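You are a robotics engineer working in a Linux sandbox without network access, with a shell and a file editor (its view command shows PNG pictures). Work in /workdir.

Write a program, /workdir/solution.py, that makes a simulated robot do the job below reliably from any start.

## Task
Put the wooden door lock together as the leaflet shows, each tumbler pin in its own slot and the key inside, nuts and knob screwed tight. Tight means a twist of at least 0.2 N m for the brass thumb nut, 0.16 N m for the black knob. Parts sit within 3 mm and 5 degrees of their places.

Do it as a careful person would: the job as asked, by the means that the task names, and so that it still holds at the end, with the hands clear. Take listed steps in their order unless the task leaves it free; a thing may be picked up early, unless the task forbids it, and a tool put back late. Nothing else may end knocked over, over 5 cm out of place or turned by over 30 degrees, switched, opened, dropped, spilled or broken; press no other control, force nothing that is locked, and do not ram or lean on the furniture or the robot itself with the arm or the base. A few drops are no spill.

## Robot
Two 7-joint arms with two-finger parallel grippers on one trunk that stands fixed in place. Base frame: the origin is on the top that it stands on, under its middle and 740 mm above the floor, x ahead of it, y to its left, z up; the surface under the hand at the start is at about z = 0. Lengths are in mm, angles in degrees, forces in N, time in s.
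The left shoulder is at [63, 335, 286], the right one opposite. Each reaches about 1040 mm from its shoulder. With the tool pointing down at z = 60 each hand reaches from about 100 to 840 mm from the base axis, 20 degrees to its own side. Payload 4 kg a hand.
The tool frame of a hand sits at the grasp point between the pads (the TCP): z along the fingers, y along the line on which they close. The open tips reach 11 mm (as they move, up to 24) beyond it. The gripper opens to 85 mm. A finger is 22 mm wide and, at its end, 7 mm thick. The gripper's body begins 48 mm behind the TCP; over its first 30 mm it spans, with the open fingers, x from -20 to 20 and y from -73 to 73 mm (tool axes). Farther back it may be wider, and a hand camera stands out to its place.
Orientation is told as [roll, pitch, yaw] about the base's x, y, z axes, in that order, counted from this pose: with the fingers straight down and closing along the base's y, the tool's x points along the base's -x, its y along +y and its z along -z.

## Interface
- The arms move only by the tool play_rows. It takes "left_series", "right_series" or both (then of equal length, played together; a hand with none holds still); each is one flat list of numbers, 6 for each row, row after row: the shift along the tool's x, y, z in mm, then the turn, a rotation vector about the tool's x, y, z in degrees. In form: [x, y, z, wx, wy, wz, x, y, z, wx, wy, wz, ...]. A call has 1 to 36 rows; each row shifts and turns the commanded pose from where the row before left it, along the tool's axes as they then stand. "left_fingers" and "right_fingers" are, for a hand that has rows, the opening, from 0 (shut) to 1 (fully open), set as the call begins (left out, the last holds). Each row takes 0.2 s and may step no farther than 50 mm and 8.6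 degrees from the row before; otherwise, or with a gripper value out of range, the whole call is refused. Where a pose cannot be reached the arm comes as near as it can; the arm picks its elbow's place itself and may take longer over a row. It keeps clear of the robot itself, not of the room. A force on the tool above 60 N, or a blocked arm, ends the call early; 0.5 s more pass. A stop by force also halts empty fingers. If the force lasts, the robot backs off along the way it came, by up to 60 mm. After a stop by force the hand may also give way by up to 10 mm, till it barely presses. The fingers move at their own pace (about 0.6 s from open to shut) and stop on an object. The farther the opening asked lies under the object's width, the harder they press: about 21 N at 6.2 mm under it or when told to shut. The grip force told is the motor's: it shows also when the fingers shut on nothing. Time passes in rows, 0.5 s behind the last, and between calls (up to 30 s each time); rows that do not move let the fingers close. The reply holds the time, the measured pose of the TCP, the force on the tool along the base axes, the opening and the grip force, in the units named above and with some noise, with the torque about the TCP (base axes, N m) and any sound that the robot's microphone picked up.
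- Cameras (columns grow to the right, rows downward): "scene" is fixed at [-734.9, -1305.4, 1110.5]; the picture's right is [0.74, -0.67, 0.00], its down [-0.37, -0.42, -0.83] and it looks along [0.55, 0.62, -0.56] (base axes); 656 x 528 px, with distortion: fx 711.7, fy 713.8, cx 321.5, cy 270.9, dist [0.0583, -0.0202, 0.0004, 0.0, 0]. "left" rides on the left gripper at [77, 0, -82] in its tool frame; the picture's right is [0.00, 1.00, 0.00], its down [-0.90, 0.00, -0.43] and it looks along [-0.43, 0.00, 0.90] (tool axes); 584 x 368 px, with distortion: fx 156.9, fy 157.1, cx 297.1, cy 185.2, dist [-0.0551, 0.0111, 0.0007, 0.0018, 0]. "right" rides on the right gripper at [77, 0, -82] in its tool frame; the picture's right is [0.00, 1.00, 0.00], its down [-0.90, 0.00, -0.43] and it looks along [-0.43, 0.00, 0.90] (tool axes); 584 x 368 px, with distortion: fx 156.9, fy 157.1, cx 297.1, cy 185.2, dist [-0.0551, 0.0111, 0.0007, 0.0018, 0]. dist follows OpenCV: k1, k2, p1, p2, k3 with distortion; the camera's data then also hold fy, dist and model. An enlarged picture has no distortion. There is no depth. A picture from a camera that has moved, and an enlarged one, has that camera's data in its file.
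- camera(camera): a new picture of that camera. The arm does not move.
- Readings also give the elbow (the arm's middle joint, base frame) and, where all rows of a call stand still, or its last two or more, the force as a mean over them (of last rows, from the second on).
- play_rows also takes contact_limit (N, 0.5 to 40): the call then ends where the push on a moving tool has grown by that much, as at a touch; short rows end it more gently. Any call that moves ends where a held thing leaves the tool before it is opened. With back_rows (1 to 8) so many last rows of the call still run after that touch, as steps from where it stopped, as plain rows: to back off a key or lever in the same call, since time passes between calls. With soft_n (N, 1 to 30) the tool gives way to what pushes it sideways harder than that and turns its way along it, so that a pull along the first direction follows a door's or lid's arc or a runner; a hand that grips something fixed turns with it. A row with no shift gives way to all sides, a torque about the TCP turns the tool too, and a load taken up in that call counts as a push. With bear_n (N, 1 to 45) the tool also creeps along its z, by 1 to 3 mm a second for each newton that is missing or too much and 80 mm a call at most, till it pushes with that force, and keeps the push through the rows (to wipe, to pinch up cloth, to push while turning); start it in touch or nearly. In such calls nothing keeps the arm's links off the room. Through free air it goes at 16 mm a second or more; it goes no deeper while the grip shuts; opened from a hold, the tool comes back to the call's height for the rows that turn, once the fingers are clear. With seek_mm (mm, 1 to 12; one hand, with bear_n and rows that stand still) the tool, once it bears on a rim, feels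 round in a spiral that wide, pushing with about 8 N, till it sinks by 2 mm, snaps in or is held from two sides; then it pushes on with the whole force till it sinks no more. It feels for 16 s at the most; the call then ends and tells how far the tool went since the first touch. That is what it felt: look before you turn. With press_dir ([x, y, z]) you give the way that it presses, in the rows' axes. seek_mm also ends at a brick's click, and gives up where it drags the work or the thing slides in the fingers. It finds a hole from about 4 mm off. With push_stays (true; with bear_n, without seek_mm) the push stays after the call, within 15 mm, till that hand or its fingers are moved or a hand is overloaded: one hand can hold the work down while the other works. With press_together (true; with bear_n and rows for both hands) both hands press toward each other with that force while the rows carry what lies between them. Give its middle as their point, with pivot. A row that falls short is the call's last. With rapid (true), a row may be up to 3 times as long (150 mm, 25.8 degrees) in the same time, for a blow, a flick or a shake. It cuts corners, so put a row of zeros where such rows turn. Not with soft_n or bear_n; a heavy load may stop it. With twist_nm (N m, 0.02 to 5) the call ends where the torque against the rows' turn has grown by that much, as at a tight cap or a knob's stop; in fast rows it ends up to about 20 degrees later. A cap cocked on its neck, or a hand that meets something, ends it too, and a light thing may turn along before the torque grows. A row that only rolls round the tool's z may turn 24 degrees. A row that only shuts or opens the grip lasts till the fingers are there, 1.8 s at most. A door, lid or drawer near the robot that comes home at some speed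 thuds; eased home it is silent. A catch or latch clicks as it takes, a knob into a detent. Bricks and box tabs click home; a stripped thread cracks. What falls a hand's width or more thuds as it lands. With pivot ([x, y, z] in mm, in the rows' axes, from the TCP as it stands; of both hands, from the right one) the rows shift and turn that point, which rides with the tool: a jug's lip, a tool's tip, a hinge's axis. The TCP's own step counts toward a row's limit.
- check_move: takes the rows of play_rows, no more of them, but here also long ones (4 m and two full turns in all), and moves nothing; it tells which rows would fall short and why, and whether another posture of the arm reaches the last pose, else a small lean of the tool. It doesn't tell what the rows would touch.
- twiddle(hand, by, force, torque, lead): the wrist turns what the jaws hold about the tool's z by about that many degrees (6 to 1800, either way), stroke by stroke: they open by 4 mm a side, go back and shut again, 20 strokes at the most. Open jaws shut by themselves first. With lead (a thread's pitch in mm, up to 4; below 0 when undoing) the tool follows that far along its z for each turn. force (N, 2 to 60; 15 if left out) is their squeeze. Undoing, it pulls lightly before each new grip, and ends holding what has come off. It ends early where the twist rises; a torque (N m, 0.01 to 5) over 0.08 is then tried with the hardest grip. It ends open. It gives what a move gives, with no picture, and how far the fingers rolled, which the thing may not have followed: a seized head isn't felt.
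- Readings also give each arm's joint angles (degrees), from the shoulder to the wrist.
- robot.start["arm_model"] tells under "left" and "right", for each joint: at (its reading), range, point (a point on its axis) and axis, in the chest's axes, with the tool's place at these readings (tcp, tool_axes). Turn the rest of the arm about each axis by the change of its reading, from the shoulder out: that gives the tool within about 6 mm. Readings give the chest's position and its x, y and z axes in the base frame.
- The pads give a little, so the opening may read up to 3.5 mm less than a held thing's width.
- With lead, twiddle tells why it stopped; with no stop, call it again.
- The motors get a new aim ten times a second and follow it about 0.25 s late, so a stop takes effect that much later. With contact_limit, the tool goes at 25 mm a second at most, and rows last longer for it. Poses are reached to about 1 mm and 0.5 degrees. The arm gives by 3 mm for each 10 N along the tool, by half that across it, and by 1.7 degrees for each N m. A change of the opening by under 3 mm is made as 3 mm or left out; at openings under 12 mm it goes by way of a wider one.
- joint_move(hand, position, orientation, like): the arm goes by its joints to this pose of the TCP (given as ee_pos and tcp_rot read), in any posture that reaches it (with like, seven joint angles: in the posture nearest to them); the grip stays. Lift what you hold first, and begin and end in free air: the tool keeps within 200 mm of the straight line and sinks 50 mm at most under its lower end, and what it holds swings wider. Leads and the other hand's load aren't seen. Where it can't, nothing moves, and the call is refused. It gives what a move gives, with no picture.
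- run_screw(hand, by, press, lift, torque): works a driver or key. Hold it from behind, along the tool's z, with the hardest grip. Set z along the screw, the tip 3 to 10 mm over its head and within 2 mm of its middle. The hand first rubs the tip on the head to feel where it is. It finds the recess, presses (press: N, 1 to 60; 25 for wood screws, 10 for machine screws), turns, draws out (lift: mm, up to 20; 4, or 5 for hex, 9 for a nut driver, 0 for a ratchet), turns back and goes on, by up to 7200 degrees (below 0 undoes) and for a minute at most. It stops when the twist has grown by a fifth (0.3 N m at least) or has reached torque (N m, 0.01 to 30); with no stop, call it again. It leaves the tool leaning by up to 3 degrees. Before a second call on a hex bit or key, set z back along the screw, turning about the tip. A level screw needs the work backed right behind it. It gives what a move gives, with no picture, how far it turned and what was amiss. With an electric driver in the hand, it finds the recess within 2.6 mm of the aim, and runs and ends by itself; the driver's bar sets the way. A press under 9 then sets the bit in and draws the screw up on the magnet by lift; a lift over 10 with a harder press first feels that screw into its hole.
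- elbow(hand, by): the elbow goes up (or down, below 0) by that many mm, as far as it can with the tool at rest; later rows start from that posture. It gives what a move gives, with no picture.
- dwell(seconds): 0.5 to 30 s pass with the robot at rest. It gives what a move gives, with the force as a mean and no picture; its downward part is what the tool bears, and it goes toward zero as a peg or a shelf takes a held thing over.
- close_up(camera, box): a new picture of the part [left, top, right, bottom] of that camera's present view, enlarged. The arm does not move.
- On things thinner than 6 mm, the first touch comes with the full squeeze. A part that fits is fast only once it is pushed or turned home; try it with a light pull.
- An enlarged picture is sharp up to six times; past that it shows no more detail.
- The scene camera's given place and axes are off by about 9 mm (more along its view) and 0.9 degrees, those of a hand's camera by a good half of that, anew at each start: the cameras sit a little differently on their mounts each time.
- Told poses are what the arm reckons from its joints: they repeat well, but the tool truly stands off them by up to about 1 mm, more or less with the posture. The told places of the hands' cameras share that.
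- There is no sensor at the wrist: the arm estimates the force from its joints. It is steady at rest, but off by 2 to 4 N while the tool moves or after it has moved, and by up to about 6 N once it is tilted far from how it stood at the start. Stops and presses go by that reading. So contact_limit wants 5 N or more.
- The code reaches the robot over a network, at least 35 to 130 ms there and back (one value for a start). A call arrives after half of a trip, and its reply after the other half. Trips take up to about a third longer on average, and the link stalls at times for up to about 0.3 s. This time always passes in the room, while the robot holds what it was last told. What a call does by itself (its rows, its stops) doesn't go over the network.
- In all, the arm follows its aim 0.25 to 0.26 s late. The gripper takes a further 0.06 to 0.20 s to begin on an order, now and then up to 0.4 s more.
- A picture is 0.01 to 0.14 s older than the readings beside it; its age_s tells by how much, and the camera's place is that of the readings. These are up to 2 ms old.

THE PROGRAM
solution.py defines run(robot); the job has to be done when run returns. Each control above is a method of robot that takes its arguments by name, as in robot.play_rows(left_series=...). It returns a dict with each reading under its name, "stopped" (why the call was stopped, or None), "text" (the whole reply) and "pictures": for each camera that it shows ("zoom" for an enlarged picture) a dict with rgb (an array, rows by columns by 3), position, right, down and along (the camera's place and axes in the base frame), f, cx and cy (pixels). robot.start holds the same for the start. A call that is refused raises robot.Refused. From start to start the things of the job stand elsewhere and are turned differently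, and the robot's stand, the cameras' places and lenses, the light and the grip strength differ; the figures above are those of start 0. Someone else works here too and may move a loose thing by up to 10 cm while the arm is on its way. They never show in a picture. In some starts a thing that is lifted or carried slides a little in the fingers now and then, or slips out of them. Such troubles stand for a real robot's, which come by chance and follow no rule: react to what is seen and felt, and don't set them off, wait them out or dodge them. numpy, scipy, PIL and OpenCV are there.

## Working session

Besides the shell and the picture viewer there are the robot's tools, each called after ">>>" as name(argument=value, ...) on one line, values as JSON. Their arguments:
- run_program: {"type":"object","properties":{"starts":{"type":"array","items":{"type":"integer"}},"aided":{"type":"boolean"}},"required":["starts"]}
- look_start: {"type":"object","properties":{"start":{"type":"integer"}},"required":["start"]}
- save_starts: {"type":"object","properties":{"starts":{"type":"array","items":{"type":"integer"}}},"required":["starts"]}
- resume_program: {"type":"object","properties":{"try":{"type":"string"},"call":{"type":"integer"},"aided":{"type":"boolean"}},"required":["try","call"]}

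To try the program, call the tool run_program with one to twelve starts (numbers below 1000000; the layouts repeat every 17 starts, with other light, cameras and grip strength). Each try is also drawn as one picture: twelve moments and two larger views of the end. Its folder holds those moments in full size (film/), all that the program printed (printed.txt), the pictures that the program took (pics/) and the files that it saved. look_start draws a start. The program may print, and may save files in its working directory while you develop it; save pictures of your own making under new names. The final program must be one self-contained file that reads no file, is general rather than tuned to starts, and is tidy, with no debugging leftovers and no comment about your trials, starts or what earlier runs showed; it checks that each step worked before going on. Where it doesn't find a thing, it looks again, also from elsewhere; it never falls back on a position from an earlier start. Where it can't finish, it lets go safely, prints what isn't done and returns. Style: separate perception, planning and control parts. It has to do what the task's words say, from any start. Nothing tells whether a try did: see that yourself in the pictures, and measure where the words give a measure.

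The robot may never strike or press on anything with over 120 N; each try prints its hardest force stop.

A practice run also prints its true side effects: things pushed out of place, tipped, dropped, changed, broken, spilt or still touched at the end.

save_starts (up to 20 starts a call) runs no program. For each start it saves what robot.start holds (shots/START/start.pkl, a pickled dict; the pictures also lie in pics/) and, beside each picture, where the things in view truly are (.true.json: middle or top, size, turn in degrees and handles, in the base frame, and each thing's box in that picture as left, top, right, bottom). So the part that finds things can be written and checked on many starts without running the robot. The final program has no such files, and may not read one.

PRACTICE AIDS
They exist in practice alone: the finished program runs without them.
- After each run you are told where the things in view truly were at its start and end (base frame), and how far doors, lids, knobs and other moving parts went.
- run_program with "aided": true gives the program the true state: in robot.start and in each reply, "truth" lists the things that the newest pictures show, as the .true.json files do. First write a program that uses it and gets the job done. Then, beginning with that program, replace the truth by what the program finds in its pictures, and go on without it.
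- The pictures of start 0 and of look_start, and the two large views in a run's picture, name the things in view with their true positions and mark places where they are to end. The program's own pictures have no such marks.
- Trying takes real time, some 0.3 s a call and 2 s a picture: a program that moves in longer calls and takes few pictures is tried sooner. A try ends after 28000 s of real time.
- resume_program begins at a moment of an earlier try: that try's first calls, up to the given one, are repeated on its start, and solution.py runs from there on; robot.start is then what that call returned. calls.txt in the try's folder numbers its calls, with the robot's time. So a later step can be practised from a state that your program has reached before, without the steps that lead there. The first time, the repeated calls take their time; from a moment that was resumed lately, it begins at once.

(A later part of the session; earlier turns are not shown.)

View /workdir/pics/a.png

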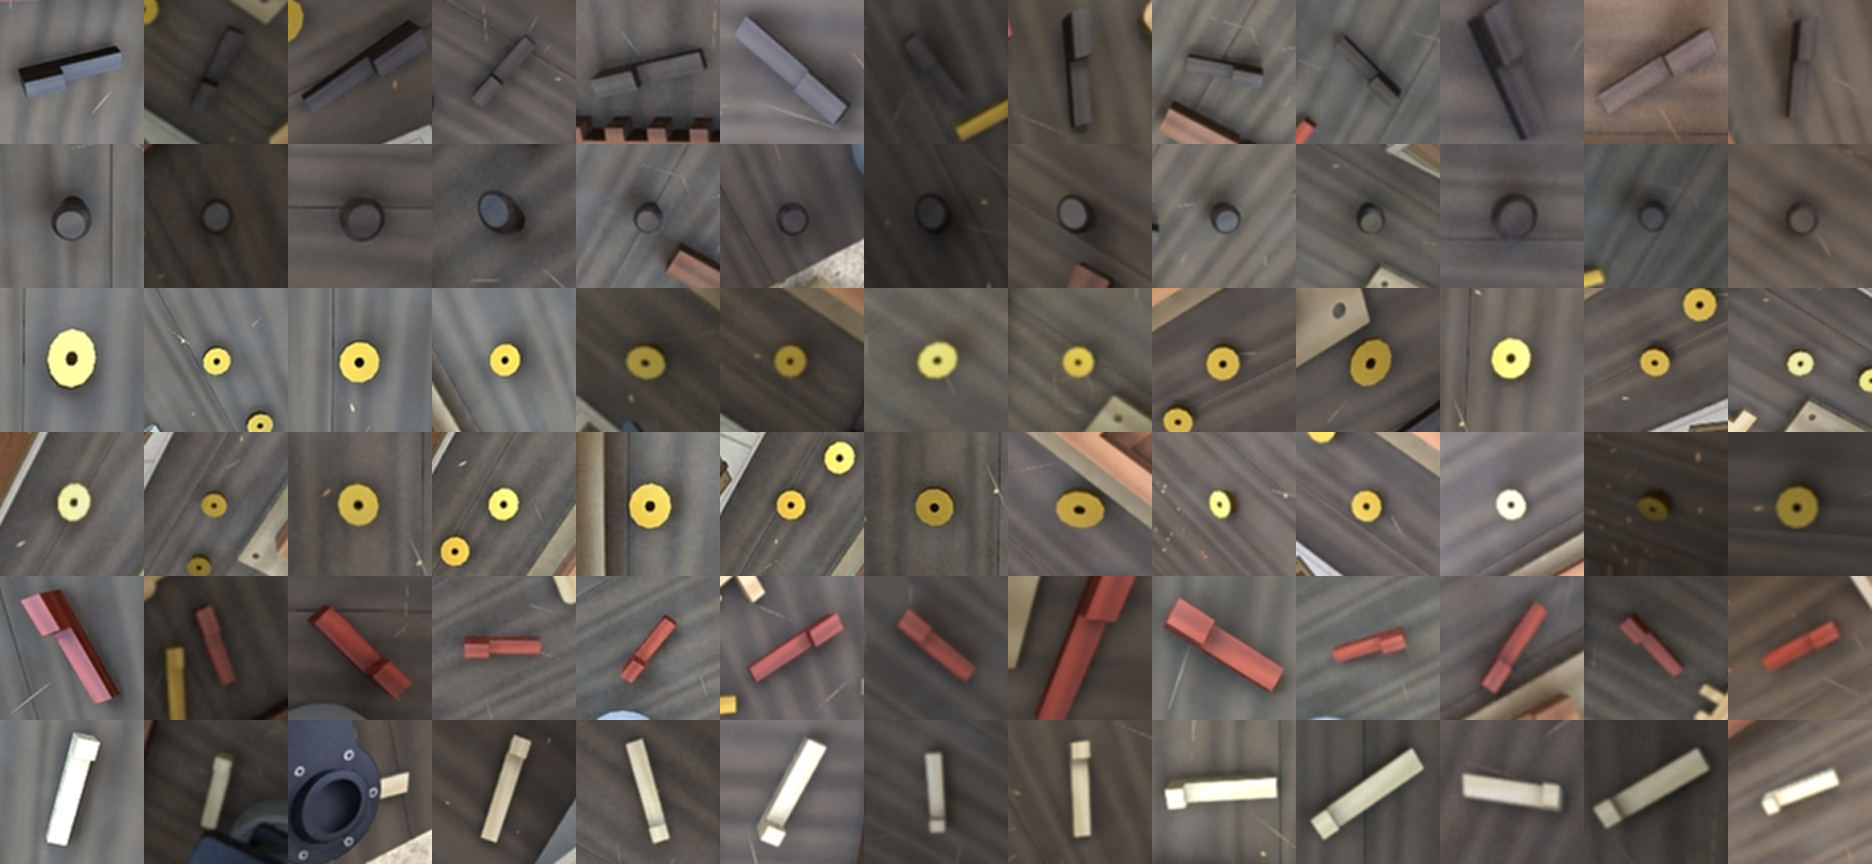

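```bash
cd /workdir; ls; wc -l src/*; cat src/a_models.py
```

```text
build.sh
dev
pics
runs
shots
solution.py
src
start0
tmp1.py
   24 src/ZZ_debug.py
  220 src/a_models.py
  279 src/b_perception.py
  183 src/c_planning.py
  113 src/d_control.py
  120 src/e_job.py
  939 total
"""Assemble the wooden door lock: bar, four pins, key, front board, four nuts, knob.

The file has five parts: geometry and models, perception, planning, control, and the job.
Lengths are in mm and angles in degrees. Poses are 4 x 4 matrices in the base frame.
The lock's own frame lies on the bench amid its four studs, with x towards the knob and
y towards the heads of the pins.
"""
import functools
import itertools
from collections import namedtuple

import cv2
import numpy as np
from scipy.optimize import least_squares
from scipy.spatial import Delaunay
from scipy.spatial.transform import Rotation

# ======================================================================================
# Geometry and models
# ======================================================================================

X, Y, Z = np.eye(3)
inv = np.linalg.inv
norm = np.linalg.norm


def shift(x=0.0, y=0.0, z=0.0):
    pose = np.eye(4)
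    pose[:3, 3] = x, y, z
    return pose


def spin(axis, angle):
    pose = np.eye(4)
    pose[:3, :3] = cv2.Rodrigues(np.radians(angle) * np.asarray(axis, float))[0]
    return pose


def from_twist(twist):
    """The pose with this shift and this rotation vector."""
    return shift(*twist[:3]) @ spin(twist[3:], 1.0)


def to_twist(pose):
    return np.r_[pose[:3, 3], Rotation.from_matrix(pose[:3, :3]).as_rotvec(degrees=True)]


def place_of(pose):
    return pose[:3, 3]


def heading(pose):
    return np.degrees(np.arctan2(pose[1, 0], pose[0, 0]))


def lean(pose):
    """The angle between a pose's z axis and the vertical line."""
    return np.degrees(np.arccos(min(1.0, abs(pose[2, 2]))))


def carry(pose, points):
    return np.asarray(points) @ pose[:3, :3].T + pose[:3, 3]


def wrap(angle):
    return (angle + 180.0) % 360.0 - 180.0


def grid(*axes):
    return np.stack(np.meshgrid(*axes, indexing="ij"), -1).reshape(-1, len(axes))


def spaced(low, high, step):
    return np.linspace(low, high, max(2, int(np.ceil((high - low) / step)) + 1))


class Shape:
    """A rigid body of boxes (x0, x1, y0, y1, z0, z1), upright drums (x, y, radius, z0, z1)
    and the rims of holes (x, y, radius, z)."""

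    def __init__(self, boxes=(), drums=(), holes=(), step=3.0):
        self.boxes = np.array(boxes, float).reshape(-1, 3, 2)
        self.drums = np.array(drums, float).reshape(-1, 5)
        self.holes = np.array(holes, float).reshape(-1, 4)
        self.step = step
        around = [[(x - r, x + r), (y - r, y + r), (z0, z1)] for x, y, r, z0, z1 in self.drums]
        self.blocks = np.concatenate([self.boxes, np.reshape(around, (-1, 3, 2))])
        self.low, self.high = self.blocks[:, :, 0].min(0), self.blocks[:, :, 1].max(0)
        self.middle = (self.low + self.high) / 2
        self.radius = norm(self.high - self.middle)
        self.corners = grid(*zip(self.low, self.high))

    def distance(self, points):
        """How far each point is outside the body; below zero within it."""
        best = np.full(len(points), np.inf)
        if len(self.boxes):
            out = np.maximum(self.boxes[:, :, 0] - points[:, None], points[:, None] - self.boxes[:, :, 1])
            best = (norm(np.maximum(out, 0), axis=2) + np.minimum(out.max(2), 0)).min(1)
        for x, y, r, z0, z1 in self.drums:
            side = np.hypot(points[:, 0] - x, points[:, 1] - y) - r
            end = np.maximum(z0 - points[:, 2], points[:, 2] - z1)
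            out = np.hypot(np.maximum(side, 0), np.maximum(end, 0)) + np.minimum(np.maximum(side, end), 0)
            best = np.minimum(best, out)
        return best

    def hides(self, eye, points):
        """Which of the points the body hides from the eye."""
        ray = points - eye
        ray[np.abs(ray) < 1e-9] = 1e-9
        hidden = np.zeros(len(points), bool)
        for box in self.boxes:
            a, b = (box[:, 0] + 0.3 - eye) / ray, (box[:, 1] - 0.3 - eye) / ray
            enter, leave = np.minimum(a, b).max(1), np.maximum(a, b).min(1)
            hidden |= (enter < leave) & (enter < 1) & (leave > 0)
        for x, y, r, z0, z1 in self.drums:
            off = eye[:2] - (x, y)
            square, mixed = (ray[:, :2] ** 2).sum(1), ray[:, :2] @ off
            root = np.sqrt(np.maximum(mixed ** 2 - square * (off @ off - (r - 0.25) ** 2), 0))
            a, b = (z0 + 0.1 - eye[2]) / ray[:, 2], (z1 - 0.1 - eye[2]) / ray[:, 2]
            enter = np.maximum((-mixed - root) / square, np.minimum(a, b))
            leave = np.minimum((-mixed + root) / square, np.maximum(a, b))
            hidden |= (enter < leave) & (enter < 1) & (leave > 0)
        return hidden

    def creases(self):
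        """Points on the body's sharp edges and the edges' directions there."""
        points, directions = [], []
        for box, axis in itertools.product(self.boxes, range(3)):
            a, b = np.delete(np.eye(3), axis, 0)
            values = list(box)
            values[axis] = spaced(box[axis, 0] + 1.5, box[axis, 1] - 1.5, self.step)
            line = grid(*values)
            filled = sum(self.distance(line + 0.5 * (i * a + j * b)) < 0 for i in (1, -1) for j in (1, -1))
            points.append(line[filled % 2 == 1])
            directions.append(np.tile(np.eye(3)[axis], (len(points[-1]), 1)))
        rims = [(x, y, r, z) for x, y, r, *ends in self.drums for z in ends] + list(self.holes)
        for x, y, r, z in rims:
            angle = np.linspace(0, 2 * np.pi, max(12, int(2 * np.pi * r / self.step)), endpoint=False)
            cos, sin = np.cos(angle), np.sin(angle)
            points.append(np.c_[x + r * cos, y + r * sin, z + 0 * cos])
            directions.append(np.c_[-sin, cos, 0 * cos])
        return np.concatenate(points), np.concatenate(directions)

    def edges_from(self, eye):
        """The creases and the drums' outlines that an eye at this place sees."""
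        points, directions = self.creases
        for x, y, r, z0, z1 in self.drums:
            off = eye[:2] - (x, y)
            half = np.arccos(min(1.0, r / max(norm(off), 1e-6)))
            for angle in np.arctan2(off[1], off[0]) + np.array([half, -half]):
                line = grid([x + r * np.cos(angle)], [y + r * np.sin(angle)], spaced(z0 + 1.5, z1 - 1.5, self.step))
                points, directions = np.r_[points, line], np.r_[directions, np.tile(Z, (len(line), 1))]
        seen = ~self.hides(eye, points)
        return points[seen], directions[seen]

    def skin(self):
        """Points spread over the body's surface."""
        points = [grid(*(spaced(a, b, np.clip(np.ptp(block, axis=1).min(), 5, 16)) for a, b in block))
                  for block in self.boxes]
        points += [grid([0], [0], [z0, (z0 + z1) / 2, z1]) + (x + r * np.cos(angle), y + r * np.sin(angle), 0)
                   for x, y, r, z0, z1 in self.drums for angle in np.arange(12) * np.pi / 6]
        points = np.concatenate(points)
        return points[self.distance(points) > -0.1]


STUDS = [(88.2 * i, 59.15 * j) for i, j in ((-1, 1), (1, -1), (1, 1), (-1, -1))]
LOCK = Shape(
    boxes=[(-150, 150, -95, 95, 0, 15), (-105, 105, -75, 75, 15, 23.2),
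           (-72.2, 72.2, -75, -45.7, 23.2, 31.3), (-72.2, 72.2, 62.75, 75, 23.2, 49),
           (72.2, 105, -75, -45.7, 23.2, 49), (-105, -72.2, -75, -45.7, 23.2, 49),
           (72.2, 105, -14.3, 75, 23.2, 49), (-105, -72.2, 40.3, 75, 23.2, 49),
           (-105, -72.2, -14.3, -7.2, 23.2, 49), (-105, -72.2, -7.2, 40.3, 23.2, 35.5)]
    + [(max(x - 7.33, -72.2) if x > -60 else -72.2, x + 7.33 if x < 60 else 72.2, -14.3, 62.75, 23.2, 31.3)
       for x in range(-60, 61, 30)],
    drums=[(x, y, 2.9, 49, 72.5) for x, y in STUDS],
    holes=[(135.7 * i, 80.3 * j, 3.9, 15) for i in (1, -1) for j in (1, -1)], step=4.0)
BAR_STUD = (130.0, 0.0)
BAR = Shape(
    boxes=[(-150, 150, -15, 5, 0, 23.4), (-150, -68.6, 5, 15, 0, 23.4), (38.6, 150, 5, 15, 0, 23.4)]
    + [(x - 6.4, x + 6.4, 5, 15, 0, 23.4) for x in (-45, -15, 15)],
    drums=[(*BAR_STUD, 2.5, 23.4, 35.3)], step=4.0)
HEADS = {"red": 14, "cream": 26, "black": 8, "yellow": 20}
PINS = {colour: Shape(boxes=[(-7, 7, -38, y, 0, 12), (-7, 7, y, 38, 0, 24)], step=2.5)
        for colour, y in HEADS.items()}
KEY = Shape(
    boxes=[(-119.5, -74.8, -25.9, 8, 0, 11.2), (-74.8, 119.5, -17.7, 0, 0, 11.2)]
    + [(30 * i - 2.0, 30 * i + 9.6, 0, y, 0, 11.2) for i, y in enumerate(HEADS.values())])
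BOARD = Shape(boxes=[(-105, 105, -75, 75, 0, 11.5), (-50, 50, -12.5, 12.5, 11.5, 29)],
              holes=[(x, y, 4.25, 11.5) for x, y in STUDS], step=4.0)
NUT = Shape(drums=[(0, 0, 8, 0, 4.6), (0, 0, 12.75, 4.6, 14)], holes=[(0, 0, 3.3, 14)], step=2.0)
KNOB = Shape(drums=[(0, 0, 9, 0, 12.6), (0, 0, 14, 12.6, 27.2), (0, 0, 10, 27.2, 32)], step=2.0)


LEAFLET = Shape(boxes=[(-210, 210, 0, 297, -150, 0)])
LEAFLET_LEAN = spin(X, 63)
LEAFLET_DEPTH = 205.0
TRUNK = [(Shape(boxes=[(-112, 78, -33, 33, 85, 120)],
                drums=[(15, 0, 48, 0, 90), (60, 330, 50, 0, 335), (60, -330, 50, 0, 335)]), np.eye(4)),
         (Shape(drums=[(0, 0, 22, 0, 900)]), shift(10, 0, 110) @ spin(Y, -15.5))]
CAMERA_CASE = Shape(boxes=[(45, 103, -25, 25, -125, -74)])


def finger_reach(opening):
    """How far the fingertips stand beyond the tool's point at this opening."""
    return float(np.interp(opening, (14, 30, 45, 60, 85), (24.0, 23.6, 21.9, 18.9, 11.1)))


@functools.lru_cache(maxsize=None)
def hand_shape(opening):
    """Fingers, knuckles, body and camera of a hand, in the tool's frame."""
    gap, tip = opening / 2, finger_reach(opening)
    finger = [(11, gap, gap + 7.2, tip - 38, tip), (11, gap, gap + 12, tip - 38, tip - 6),
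              (11, gap, gap + 13.8, tip - 38, tip - 10), (14, gap + 2, gap + 22, tip - 50, tip - 33),
              (18, min(gap, 24), gap / 2 + 44, -56, tip - 46), (20, 8, gap / 3 + 60, -85, -52)]
    boxes = [(-half, half, *sorted((side * y0, side * y1)), z0, z1)
             for half, y0, y1, z0, z1 in finger for side in (1, -1)]
    boxes += [(-30, 30, -42, 42, -90, -56), (-55, 45, -45, 45, -175, -80), (45, 88, -46, 46, -178, -148)]
    return Shape(boxes=boxes, step=2.0)
```

```bash
cd /workdir; cat src/b_perception.py
```

```text
# ======================================================================================
# Perception
# ======================================================================================

Sighting = namedtuple("Sighting", "pose support")
RESTING = (30, 30, 0.7, 0.3, 0.3, 30)
UNBOUND = (30, 30, 30, 10, 10, 30)


class Lens:
    """A pinhole camera's inner data, with OpenCV's distortion where it is told."""

    def __init__(self, data):
        self.focal = np.array([data["f"], data.get("fy", data["f"])], float)
        self.centre = np.array([data["cx"], data["cy"]], float)
        self.dist = data.get("dist")
        self.size = np.array(data["rgb"].shape[1::-1])

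    def project(self, local):
        flat = local[..., :2] / np.maximum(local[..., 2:], 1.0)
        if self.dist is not None:
            k1, k2, p1, p2, k3 = self.dist
            x, y = flat[..., 0], flat[..., 1]
            r2 = x * x + y * y
            bulge = 1 + r2 * (k1 + r2 * (k2 + r2 * k3))
            flat = np.stack([x * bulge + 2 * p1 * x * y + p2 * (r2 + 2 * x * x),
                             y * bulge + p1 * (r2 + 2 * y * y) + 2 * p2 * x * y], -1)
        return self.centre + self.focal * flat


def told_eye(data):
    """The camera's pose as a picture's data tell it."""
    eye = shift(*data["position"])
    eye[:3, :3] = Rotation.from_matrix(np.array([data["right"], data["down"], data["along"]]).T).as_matrix()
    return eye


class Camera:
    """A hand's camera: its full view's lens and its place on the tool, as told and as measured."""

    def __init__(self, data, tool):
        self.lens = Lens(data)
        self.told_mount = inv(tool) @ told_eye(data)
        self.mount = self.told_mount
        self.calibrated = False

    def box_around(self, tool, points):
        """The part of the full view that holds the points, with the view's own proportions."""
        pixels = self.lens.project(carry(inv(tool @ self.mount), points))
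        low, high = (np.clip(edge, 0, self.lens.size) for edge in (pixels.min(0), pixels.max(0)))
        size = self.lens.size * np.clip(((high - low + 6) / self.lens.size).max(), 1 / 6, 1)
        corner = np.clip((low + high - size) / 2, 0, self.lens.size - size)
        return [int(round(v)) for v in (*corner, *(corner + size))]


class View:
    """What a hand's camera has in sight with the tool at a pose and the fingers so far open."""

    def __init__(self, camera, tool, opening):
        self.camera, self.lens, self.tool, self.hand = camera, camera.lens, tool, hand_shape(round(opening))
        self.opening = opening  #DBG

    @property
    def eye(self):
        return self.tool @ self.camera.mount

    def project(self, points):
        return self.lens.project(carry(inv(self.eye), points))

    def scale(self, point):
        """Pixels to the millimetre at this point."""
        return self.lens.focal[0] / max(carry(inv(self.eye), point)[2], 30.0)

    def shows(self, points, covers=()):
        """Which points lie in the frame, hidden neither by the hand nor by the (shape, pose) covers."""
        local = carry(inv(self.eye), points)
        pixels = self.lens.project(local)
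        shown = (local[:, 2] > 20) & (pixels > 3).all(1) & (pixels < self.lens.size - 4).all(1)
        for shape, pose in ((self.hand, self.tool), *covers):
            back = inv(pose)
            shown[shown] = ~shape.hides(carry(back, place_of(self.eye)), carry(back, points[shown]))
        return shown


class Picture(View):
    """A picture of such a view. Its own data give the tool's turn more finely than the readings do."""

    def __init__(self, data, camera, tool_place, opening):
        super().__init__(camera, told_eye(data) @ inv(camera.told_mount), opening)
        self.tool[:3, 3] = tool_place
        self.lens, self.rgb = Lens(data), data["rgb"]
        self.tone = cv2.GaussianBlur(16 * np.sqrt(self.rgb.astype(np.float32) + 10), (0, 0), 0.7)


def sample(image, pixels, how=cv2.INTER_LINEAR):
    """An image's values at a table of pixel positions."""
    pixels = pixels.astype(np.float32)
    return cv2.remap(image, pixels[..., 0], pixels[..., 1], how, borderMode=cv2.BORDER_REPLICATE)


def match_edges(shape, pose, picture, reach, covers, frame):
    """Seek each visible edge of a shape within `reach` to either side of where it should be.

    For each edge point this gives how far off an edge was found (mm), how strong that is, how that
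    offset changes with a twist of the shape in `frame`, and the size of a pixel there."""
    points, directions = shape.edges_from(carry(inv(pose), place_of(picture.eye)))
    points, directions = carry(pose, points), directions @ pose[:3, :3].T
    shown = picture.shows(points, covers)
    points, directions = points[shown], directions[shown]
    pixels = picture.project(points)
    slopes = np.stack([picture.project(points + 0.1 * axis) - pixels for axis in (X, Y, Z)], 2) / 0.1
    along = np.einsum("nij,nj->ni", slopes, directions)
    clear = norm(along, axis=1) > 0.3 * norm(slopes, axis=(1, 2)) / np.sqrt(2)
    if clear.sum() < 4:
        return np.zeros((0, 9))
    points, pixels, slopes, along = points[clear], pixels[clear], slopes[clear], along[clear]
    along /= norm(along, axis=1, keepdims=True)
    across = along[:, ::-1] * (1, -1)
    pull = np.einsum("ni,nij->nj", across, slopes)
    scale = norm(pull, axis=1)
    limit = np.maximum(reach * scale, 1.6)
    steps = np.arange(-np.ceil(limit.max()) - 1.5, np.ceil(limit.max()) + 1.6, 0.5)
    line = pixels[:, None] + steps[:, None] * across[:, None]
    profile = sum(sample(picture.tone, line + k * along[:, None], cv2.INTER_CUBIC) for k in (-1.5, 0, 1.5)) / 3
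    rise = norm(profile[:, 2:] - profile[:, :-2], axis=2)
    before, here, after, steps = rise[:, :-2], rise[:, 1:-1], rise[:, 2:], steps[2:-2]
    peak = (here >= before) & (here > after) & (np.abs(steps) <= limit[:, None])
    merit = peak * np.minimum(here, 25) * np.exp(-(steps / limit[:, None]) ** 2)
    best = np.arange(len(points)), merit.argmax(1)
    bend = np.minimum(before[best] - 2 * here[best] + after[best], -1e-6)
    offset = steps[best[1]] + 0.25 * np.clip((before[best] - after[best]) / bend, -1, 1)
    pull = pull / scale[:, None] @ frame[:3, :3]
    turn = np.radians(np.cross(carry(inv(frame), points), pull))
    return np.c_[offset / scale, here[best] * peak[best], 1 / scale, pull, turn]


def fit(shape, guess, pictures, spread, reaches=(3, 2, 1, 0.6), covers=(), frame=None):
    """Move a shape from a guessed pose till its edges lie on those of the pictures.

    `spread` tells how far the guess may be off along and about the axes of `frame`. The support
    is the share of the shape's visible edges that the pictures then show."""
    frame = guess if frame is None else frame
    prior, twist, pose, support = np.diag(1 / np.square(spread, dtype=float)), np.zeros(6), guess, 0.0
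    for reach in (*reaches, reaches[-1]):
        found = np.concatenate([match_edges(shape, pose, p, reach, covers, frame) for p in pictures])
        if len(found) < 12:
            return Sighting(guess, 0.0)
        offset, strength, pixel, slopes = found[:, 0], found[:, 1], found[:, 2], found[:, 3:]
        noise = np.maximum(0.15, 0.4 * pixel)
        trust = np.clip((strength - 1.5) / 8, 0, 1) / (2 * noise) ** 2
        step = np.zeros(6)
        for width in (0.6, 0.4, 0.25, 0.25):
            weight = trust / (1 + ((offset - slopes @ step) / np.maximum(noise, width * reach)) ** 2) ** 2
            normal = slopes.T * weight
            step = np.linalg.solve(normal @ slopes + prior, normal @ offset - prior @ twist)
        twist += step
        pose = frame @ from_twist(twist) @ inv(frame) @ guess
        close = np.abs(offset - slopes @ step) < np.maximum(0.45, 0.8 * pixel)
        support = float(np.mean(close * np.clip((strength - 1.5) / 3, 0, 1)))
    return Sighting(pose, support)


def best_of(sightings):
    return max(sightings, key=lambda sighting: sighting.support, default=None)


class PlanView:
    """Pictures redrawn from straight above on a grid, for any height of the things in them."""

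    def __init__(self, pictures, low, high, cell):
        self.pictures, self.low, self.cell = pictures, np.asarray(low, float), cell
        axes = [np.arange(a, b, cell) for a, b in zip(low, high)]
        self.size = tuple(len(axis) for axis in axes)
        self.places = grid(*axes)
        self.layers = {}

    def layer(self, height):
        """The edges, as complex numbers with twice their normal's angle, and the colours at a height."""
        if height not in self.layers:
            points = np.c_[self.places, np.full(len(self.places), height)]
            edges, colours = np.zeros(self.size, np.complex64), np.zeros((*self.size, 3), np.float32)
            total = np.full(self.size, 1e-6, np.float32)
            for picture in self.pictures:
                shown = cv2.erode(picture.shows(points).reshape(self.size).astype(np.uint8), np.ones((3, 3)))
                if not shown.any():
                    continue
                blur = 0.4 * self.cell * picture.scale(points[shown.ravel() > 0].mean(0))
                tone = sample(cv2.GaussianBlur(picture.tone, (0, 0), blur), picture.project(points).reshape(*self.size, 2))
                dx, dy = (cv2.Scharr(tone, -1, j, 1 - j) / 32 for j in (0, 1))
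                slope = dx + 1j * dy
                edge = (slope ** 2).sum(2) / ((dx * dx + dy * dy).sum(2) + 60)
                ray = points - place_of(picture.eye)
                weight = shown * (np.abs(ray[:, 2]) / norm(ray, axis=1)).reshape(self.size) ** 8
                edges, colours, total = edges + weight * edge, colours + weight[..., None] * tone, total + weight
            self.layers[height] = ((edges / total).astype(np.complex64), colours / total[..., None], total > 2e-6)
        return self.layers[height]

    def search(self, shape, rest, count, allowed, turns=360):
        """The likeliest poses of a shape that lies as in `rest`, but turned, and shifted to an allowed cell."""
        up = rest[2, :3]
        points, directions = shape.edges_from(1e5 * up)
        top = (np.abs(directions @ up) < 0.3) & (shape.distance(points + 0.8 * up) > 0.6)
        keep = np.flatnonzero(top)[::max(1, top.sum() // 70)]
        points, directions = carry(rest, points[keep]), directions[keep] @ rest[:3, :3].T
        heights, level = np.unique(np.round(points[:, 2] / 3) * 3, return_inverse=True)
        spots, normals = (points[:, 0] + 1j * points[:, 1]) / self.cell, -(directions[:, 0] + 1j * directions[:, 1]) ** 2
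        pad = int(np.abs(spots).max()) + 2
        stack = np.pad([self.layer(height)[0] for height in heights], ((0, 0), (pad, pad), (pad, pad)))
        rows, columns = np.nonzero(allowed)
        starts = (rows + pad) * stack.shape[2] + columns + pad
        yaws = np.arange(0, max(turns, 1), 360 / np.ceil(4 * np.abs(spots).max() if turns else 1))
        scores = np.zeros((len(yaws), len(starts)), np.float32)
        for score, turn in zip(scores, np.exp(1j * np.radians(yaws))):
            at = np.round(spots * turn)
            offsets = ((level * stack.shape[1] + at.real) * stack.shape[2] + at.imag).astype(int)
            for offset, normal in zip(offsets, np.conj(normals * turn ** 2).astype(np.complex64)):
                score += (stack.ravel()[starts + offset] * normal).real
        poses = []
        while len(poses) < count and scores.size and scores.max() > 0.05 * len(spots):
            yaw, cell = np.unravel_index(scores.argmax(), scores.shape)
            place = self.low + self.cell * np.array([rows[cell], columns[cell]])
            poses.append(shift(*place) @ spin(Z, yaws[yaw]) @ rest)
            near = np.hypot(rows - rows[cell], columns - columns[cell]) * self.cell < max(10, shape.radius / 8)
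            scores[np.ix_(np.abs(wrap(yaws - yaws[yaw])) < 20, near)] = 0
        return poses


def find_lock(pictures):
    """The best sighting of the lock's base within the arms' reach."""
    plan = PlanView(pictures, (100, -700), (900, 700), 5.0)
    _, colours, shown = plan.layer(30.0)
    guesses = plan.search(LOCK, np.eye(4), 5, shown & (colours[..., 0] > 1.1 * colours[..., 2]))
    guesses += [guess @ spin(Z, 180) for guess in guesses[:2]]
    return best_of(fit(LOCK, guess, pictures, (30, 30, 6, 0.5, 0.5, 30), (8, 5, 3, 2)) for guess in guesses)


def find_leaflet(pictures, lock):
    """The pose of the leaflet's face: a pale sheet that stands behind the lock. None if there is none."""
    rim = [(x, 0, 0, 1) for x in spaced(-200, 200, 25)]
    rim += [(210 * side, y, -side, 0) for side in (1, -1) for y in spaced(10, 160, 15)]
    rim = np.array(rim, float)
    pairs = np.stack([np.c_[rim[:, :2] + way * 7 * rim[:, 2:], np.zeros(len(rim))] for way in (1, -1)])
    places = grid(np.arange(-400, 401, 8.0), np.arange(130, 420, 6.0), [0.0]) @ lock[:3, :3].T
    best, best_score = None, 0.2 * len(rim)
    for yaw in range(-14, 15, 2):
        face = lock @ spin(Z, yaw) @ LEAFLET_LEAN
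        score = np.zeros(len(places))
        for picture in pictures:
            pixels = picture.project(places[:, None] + carry(face, pairs.reshape(-1, 3)))
            inside, outside = np.split(sample(picture.tone.min(2), pixels), 2, axis=1)
            framed = np.logical_and(*np.split(((pixels > 0) & (pixels < picture.lens.size)).all(2), 2, axis=1))
            score += (framed * np.clip((inside - outside) / 40, -1, 1)).sum(1) / len(pictures)
        if score.max() > best_score:
            best, best_score = shift(*places[score.argmax()]) @ face, score.max()
    return best


def solve_mount(camera, views):
    """The camera's place on the tool and the lock's pose that best explain (picture, lock as seen) pairs.

    Also gives how far the views then disagree, in mm."""
    marks = grid([-130, 0, 130], [-80, 0, 80], [15, 50])
    seen = [carry(inv(picture.eye) @ lock, marks) for picture, lock in views]
    first = views[0][1]
    level = shift(*first[:2, 3]) @ spin(Z, heading(first))
    spread = np.array([6, 6, 6, 0.7, 0.7, 0.7, 30, 30, 0.2, 0.03, 0.03, 10])

    def unpack(values):
        return camera.told_mount @ from_twist(values[:6]), level @ from_twist(values[6:])

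    def misfits(values):
        mount, lock = unpack(values)
        local = [carry(inv(picture.tool @ mount) @ lock, marks) for picture, _ in views]
        return np.array([a[:, :2] - b[:, :2] * a[:, 2:] / b[:, 2:] for a, b in zip(local, seen)])

    values = least_squares(lambda v: np.r_[misfits(v).ravel(), v / spread], np.zeros(12), x_scale=spread).x
    return (*unpack(values), np.sqrt(np.mean(misfits(values) ** 2, axis=(1, 2))))
```

```bash
cd /workdir; cat src/c_planning.py src/d_control.py
```

```text
# ======================================================================================
# Planning
# ======================================================================================

TOOL_DOWN = spin(Y, 180)
SIGHT_LINE = np.array([-0.17, 0.0, 0.985])


class Kinematics:
    """One arm's joints: where they put the tool and the links, and which angles reach a pose."""

    UPPER_ARM, FOREARM, HAND = 420.8, 314.3, 309.5
    LIMITS = np.array([170, 122, 170, 143, 170, 113, 166])
    LINK_RADIUS = 46.0

    def __init__(self, start, side):
        model, chest = start["arm_model"][side], shift(*start["chest position"])
        chest[:3, :3] = np.transpose(start["chest axes"])
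        self.sign = 1 if side == "left" else -1
        self.rest = np.array(model["at"], float)
        self.pivots = carry(chest, model["point"])
        self.axes = np.array(model["axis"]) @ chest[:3, :3].T
        self.axes /= norm(self.axes, axis=1, keepdims=True)
        self.tool = chest @ shift(*model["tcp"])
        self.tool[:3, :3] = Rotation.from_matrix(chest[:3, :3] @ np.transpose(model["tool_axes"])).as_matrix()
        self.shoulder = carry(chest, (60.0, 330.0 * self.sign, 0.0))

    def chain(self, joints):
        """The tool's pose, and each joint's pivot and axis."""
        pose, pivots, axes = np.eye(4), [], []
        for pivot, axis, angle in zip(self.pivots, self.axes, joints - self.rest):
            pivots.append(carry(pose, pivot))
            axes.append(pose[:3, :3] @ axis)
            step = spin(axis, angle)
            step[:3, 3] = pivot - step[:3, :3] @ pivot
            pose = pose @ step
        return pose @ self.tool, np.array(pivots), np.array(axes)

    def forward(self, joints):
        return self.chain(joints)[0]

    def links(self, joints):
        """The tool's pose, and points along the middle of the arm from the shoulder to the hand."""
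        tool, pivots, _ = self.chain(joints)
        knots = [self.shoulder, pivots[3], carry(tool, -self.HAND * Z), carry(tool, -175 * Z)]
        return tool, np.concatenate([np.linspace(a, b, n + 1)[1:] for a, b, n in zip(knots, knots[1:], (9, 7, 3))])

    def follow(self, joints, tool):
        """The joints after the least change that brings the tool to a nearby pose."""
        for _ in range(2):
            now, pivots, axes = self.chain(joints)
            error = np.r_[place_of(tool) - place_of(now), to_twist(tool @ inv(now))[3:]]
            slopes = np.r_[np.radians(np.cross(axes, place_of(now) - pivots)).T, axes.T]
            joints = joints + slopes.T @ np.linalg.solve(slopes @ slopes.T + 1e-4 * np.eye(6), error)
        return joints

    def stretch(self, tool):
        return norm(carry(tool, -self.HAND * Z) - self.shoulder)

    def reaches(self, tool):
        return 258 < self.stretch(tool) < 724

    def inverse(self, tool, swivel=0.0):
        """Joint angles with the elbow up, or swung aside by `swivel`. None if they are out of range."""
        if not self.reaches(tool):
            return None
        line, length = carry(tool, -self.HAND * Z) - self.shoulder, self.stretch(tool)
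        way = line / length
        up = spin(way, swivel)[:3, :3] @ (Z - way * way[2]) / np.hypot(*way[:2])
        along = (self.UPPER_ARM ** 2 - self.FOREARM ** 2 + length ** 2) / (2 * length)
        elbow = along * way + np.sqrt(self.UPPER_ARM ** 2 - along ** 2) * up
        ahead = 1 if elbow[:2] @ line[:2] >= 0 else -1
        q1 = np.degrees(np.arctan2(ahead * elbow[1], ahead * elbow[0]))
        q2 = ahead * np.degrees(np.arccos(elbow[2] / self.UPPER_ARM))
        frame = (spin(Z, q1) @ spin(Y, q2))[:3, :3]
        forearm = frame.T @ (line - elbow) / self.FOREARM
        q3, q4 = np.degrees([np.arctan2(forearm[1], forearm[0]), np.arccos(forearm[2])])
        wrist = (frame @ (spin(Z, q3) @ spin(Y, q4))[:3, :3]).T @ tool[:3, :3] * (-1, -1, 1)
        q5, q6, q7 = np.degrees([np.arctan2(wrist[1, 2], wrist[0, 2]), np.arccos(np.clip(wrist[2, 2], -1, 1)),
                                 np.arctan2(wrist[2, 1], -wrist[2, 0])])
        if abs(q5) > 120:
            q5, q6, q7 = wrap(q5 + 180), -q6, wrap(q7 + 180)
        joints = np.array([-self.sign * q1, q2, self.sign * q3, q4, self.sign * q5, q6, self.sign * q7])
        return joints if (np.abs(joints) < self.LIMITS).all() else None

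    def raised(self, joints, height):
        """The arm tipped up at the shoulder, so that its wrist rises by about that much."""
        angle = min(np.degrees(height / self.stretch(self.forward(joints))), 45.0)
        return np.clip(joints + angle * np.array([0, -1, 0, 0, 0, 1, 0]), -self.LIMITS, self.LIMITS)


@functools.lru_cache(maxsize=None)
def hand_skin(opening):
    return np.r_[hand_shape(opening).skin, CAMERA_CASE.skin]


def clearance(points, obstacles, cap=40.0):
    """The least distance from the points to the bench and the (shape, pose) obstacles, up to `cap`."""
    least = min(cap, points[:, 2].min())
    low, high = points.min(0) - cap, points.max(0) + cap
    for shape, pose in obstacles:
        corners = carry(pose, shape.corners)
        if (corners.min(0) < high).all() and (corners.max(0) > low).all():
            local = carry(inv(pose), points)
            near = ((local > shape.low - max(least, 0)) & (local < shape.high + max(least, 0))).all(1)
            if near.any():
                least = min(least, shape.distance(local[near]).min())
    return least


class Room:
    """What an arm has to keep clear of: things that stand about, the trunk and the other arm."""

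    def __init__(self, kinematics, things, other_links):
        self.kinematics, self.things, self.other_links = kinematics, things, other_links

    def hand_clearance(self, tool, opening, load=None):
        """How free the hand is, and the points of its load, given in the tool's frame."""
        points = hand_skin(round(opening))
        return clearance(carry(tool, points if load is None else np.r_[points, load]), self.things + TRUNK)

    def arm_clearance(self, joints):
        tool, links = self.kinematics.links(joints)
        radius = self.kinematics.LINK_RADIUS
        body = np.r_[links, carry(tool, [(0, 0, -100), (70, 0, -120), (0, 0, -30)])]
        apart = norm(body[:, None] - self.other_links, axis=2).min() - 2 * radius - 50
        return min(apart, min(clearance(links, self.things, 90), clearance(links[4:], TRUNK, 90)) - radius)

    def posture(self, tool):
        """Joint angles that put the tool there with the arm's links clear, or None."""
        if self.kinematics.reaches(tool):
            for swivel in (0, 12, -12, 25, -25, 40, -40):
                joints = self.kinematics.inverse(tool, swivel)
                if joints is not None and self.arm_clearance(joints) > 15:
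                    return joints
        return None

    def free(self, joints, opening, load):
        return min(self.arm_clearance(joints), self.hand_clearance(self.kinematics.forward(joints), opening, load))

    def routes(self, start, goal, opening, load=None):
        """Clear ways between two postures, as lists of postures, the shortest first."""
        lift, middle = self.kinematics.raised, (start + goal) / 2
        ways = [[goal]] + [[lift(middle, height), goal] for height in (50, 110)]
        for height in (60, 130, 220, 320):
            up, down = lift(start, height), lift(goal, height)
            ways += [[up, goal], [down, goal], [up, down, goal]]
        folded = np.r_[middle[0], -10, 0, 95, 0, 95, middle[6]]
        ways += [[lift(start, height), folded, lift(goal, height), goal] for height in (100, 220)]
        ends = [min(self.free(joints, opening, load), 16) - 1 for joints in (start, goal)]
        for way in ways:
            legs = zip([start] + way, way)
            path = np.concatenate([np.linspace(a, b, int(np.abs(b - a).max() / 3) + 2)[1:] for a, b in legs])
            away = [np.abs(path - end).max(1) for end in (start, goal)]
            needed = np.minimum(15, np.minimum(*(gap + 0.5 * angle for gap, angle in zip(ends, away))))
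            if all(self.free(joints, opening, load) > need for joints, need in zip(path, needed)):
                yield way

    def parking(self, keep_from):
        """A high posture close to the shoulder, as far from the given points as the room allows."""
        def worth(joints):
            gap = norm(keep_from[:, :2] - self.kinematics.forward(joints)[:2, 3], axis=1).min()
            return min(self.arm_clearance(joints), 25) * 100 + min(gap, 320) - 0.3 * abs(joints[0])

        sign = self.kinematics.sign
        return max((np.array([-outward, -5, 0, 95, 0, 90, 0.0]) for outward in (-15, 0, 20, 40, 60, 80)), key=worth)

    def viewpoints(self, target, distance, joints_now, yaws=range(0, 360, 30)):
        """Postures from which the camera has the target in clear view, as (cost, posture), the cheapest first."""
        outward = np.cross(target - self.kinematics.shoulder, Z)
        found = []
        for slant in (0, 20, -15, 35, 50):
            for yaw in yaws:
                tool = spin(outward / norm(outward), slant) @ spin(Z, yaw) @ TOOL_DOWN
                tool[:3, 3] = target - tool[:3, :3] @ (distance * SIGHT_LINE + (77, 0, -82))
                joints = self.posture(tool)
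                if joints is not None and self.hand_clearance(tool, 85) > 30:
                    found.append((abs(slant) / 4 + np.abs(joints - joints_now).max() / 20, joints))
            if found and slant != 0:
                break
        return sorted(found, key=lambda option: option[0])


# ======================================================================================
# Control
# ======================================================================================

class Setback(Exception):
    """A step went wrong in a way that another try may mend."""


def pose_from_reading(position, angles):
    pose = shift(*position)
    pose[:3, :3] = Rotation.from_euler("xyz", angles, degrees=True).as_matrix() @ TOOL_DOWN[:3, :3]
    return pose


class Link:
    """The robot's controls, with its newest readings."""

    def __init__(self, robot):
        self.robot, self.readings = robot, dict(robot.start)

    def call(self, control, **arguments):
        reply = getattr(self.robot, control)(**arguments)
        self.readings.update(reply)
        return reply


class Arm:
    """Moves one arm and its fingers, and takes its pictures.

    Rows count from the pose last commanded, which `aim` keeps; `tool` is the measured pose."""

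    def __init__(self, link, side):
        self.link, self.side = link, side
        self.kinematics = Kinematics(link.readings, side)
        self.camera = Camera(link.robot.start["pictures"][side], self.tool)
        self.aim = self.tool

    def reading(self, name):
        return self.link.readings[f"{self.side}_{name}"]

    @property
    def tool(self):
        return pose_from_reading(self.reading("ee_pos"), self.reading("tcp_rot"))

    @property
    def joints(self):
        return np.array(self.reading("joint angles"), float)

    @property
    def opening(self):
        return float(np.clip(self.reading("grip_width"), 0, 85))

    def picture(self, points=None):
        """The full view, or a close-up of the points."""
        if points is None:
            data = self.link.call("camera", camera=self.side)["pictures"][self.side]
        else:
            box = self.camera.box_around(self.tool, points)
            data = self.link.call("close_up", camera=self.side, box=box)["pictures"]["zoom"]
        return Picture(data, self.camera, place_of(self.tool), self.opening)

    def swing_to(self, joints, tool=None):
        """Go by the joints to a posture. Tells whether the robot took the order."""
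        tool = self.kinematics.forward(joints) if tool is None else tool
        angles = Rotation.from_matrix((tool @ TOOL_DOWN)[:3, :3]).as_euler("xyz", degrees=True)
        try:
            reply = self.link.call("joint_move", hand=self.side, position=place_of(tool).tolist(),
                                   orientation=angles.tolist(), like=joints.tolist())
        except self.link.robot.Refused:
            return False
        self.aim = self.tool if reply["stopped"] else tool
        if reply["stopped"]:
            raise Setback(f"the {self.side} arm was stopped: {reply['stopped']}")
        return True

    def play(self, poses, opening=None, **limits):
        """Pass through the poses, a row for each. Gives the reason of a stop, or None."""
        if opening is not None:
            limits[f"{self.side}_fingers"] = float(np.clip(opening / 85, 0, 1))
        for first in range(0, len(poses), 36):
            chunk = [self.aim] + poses[first:first + 36]
            rows = [to_twist(inv(a) @ b) for a, b in zip(chunk, chunk[1:])]
            reply = self.link.call("play_rows", **{f"{self.side}_series": np.round(rows, 4).ravel().tolist()}, **limits)
            self.aim = chunk[-1]
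            if reply["stopped"]:
                self.aim = self.tool
                if "on the row's line" in reply["stopped"]:
                    line = np.concatenate([between(a, b, 0.1, 0.1) for a, b in zip(chunk, chunk[1:])])
                    self.aim = line[norm(line[:, :3, 3] - place_of(self.tool), axis=1).argmin()]
                return reply["stopped"]
        return None

    def move(self, target, step=40.0, opening=None):
        """Go straight to a pose through free air, and settle there."""
        stopped = self.play(between(self.aim, target, step) + [target], opening)
        if stopped:
            raise Setback(f"the {self.side} arm was stopped: {stopped}")

    def feel(self, target, step=5.0, force=6.0):
        """Go slowly towards a pose. Tells whether something was in the way."""
        return bool(self.play(between(self.aim, target, step) + [target], contact_limit=force))

    def set_fingers(self, opening):
        self.play([self.aim], opening)


def between(start, end, step, turn=8.0):
    """Poses along the straight way from start, which is left out, to end."""
    twist = to_twist(inv(start) @ end)
    count = int(max(1, np.ceil(norm(twist[:3]) / step), np.ceil(norm(twist[3:]) / turn)))
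    return [start @ from_twist(twist * (i + 1) / count) for i in range(count)]
```

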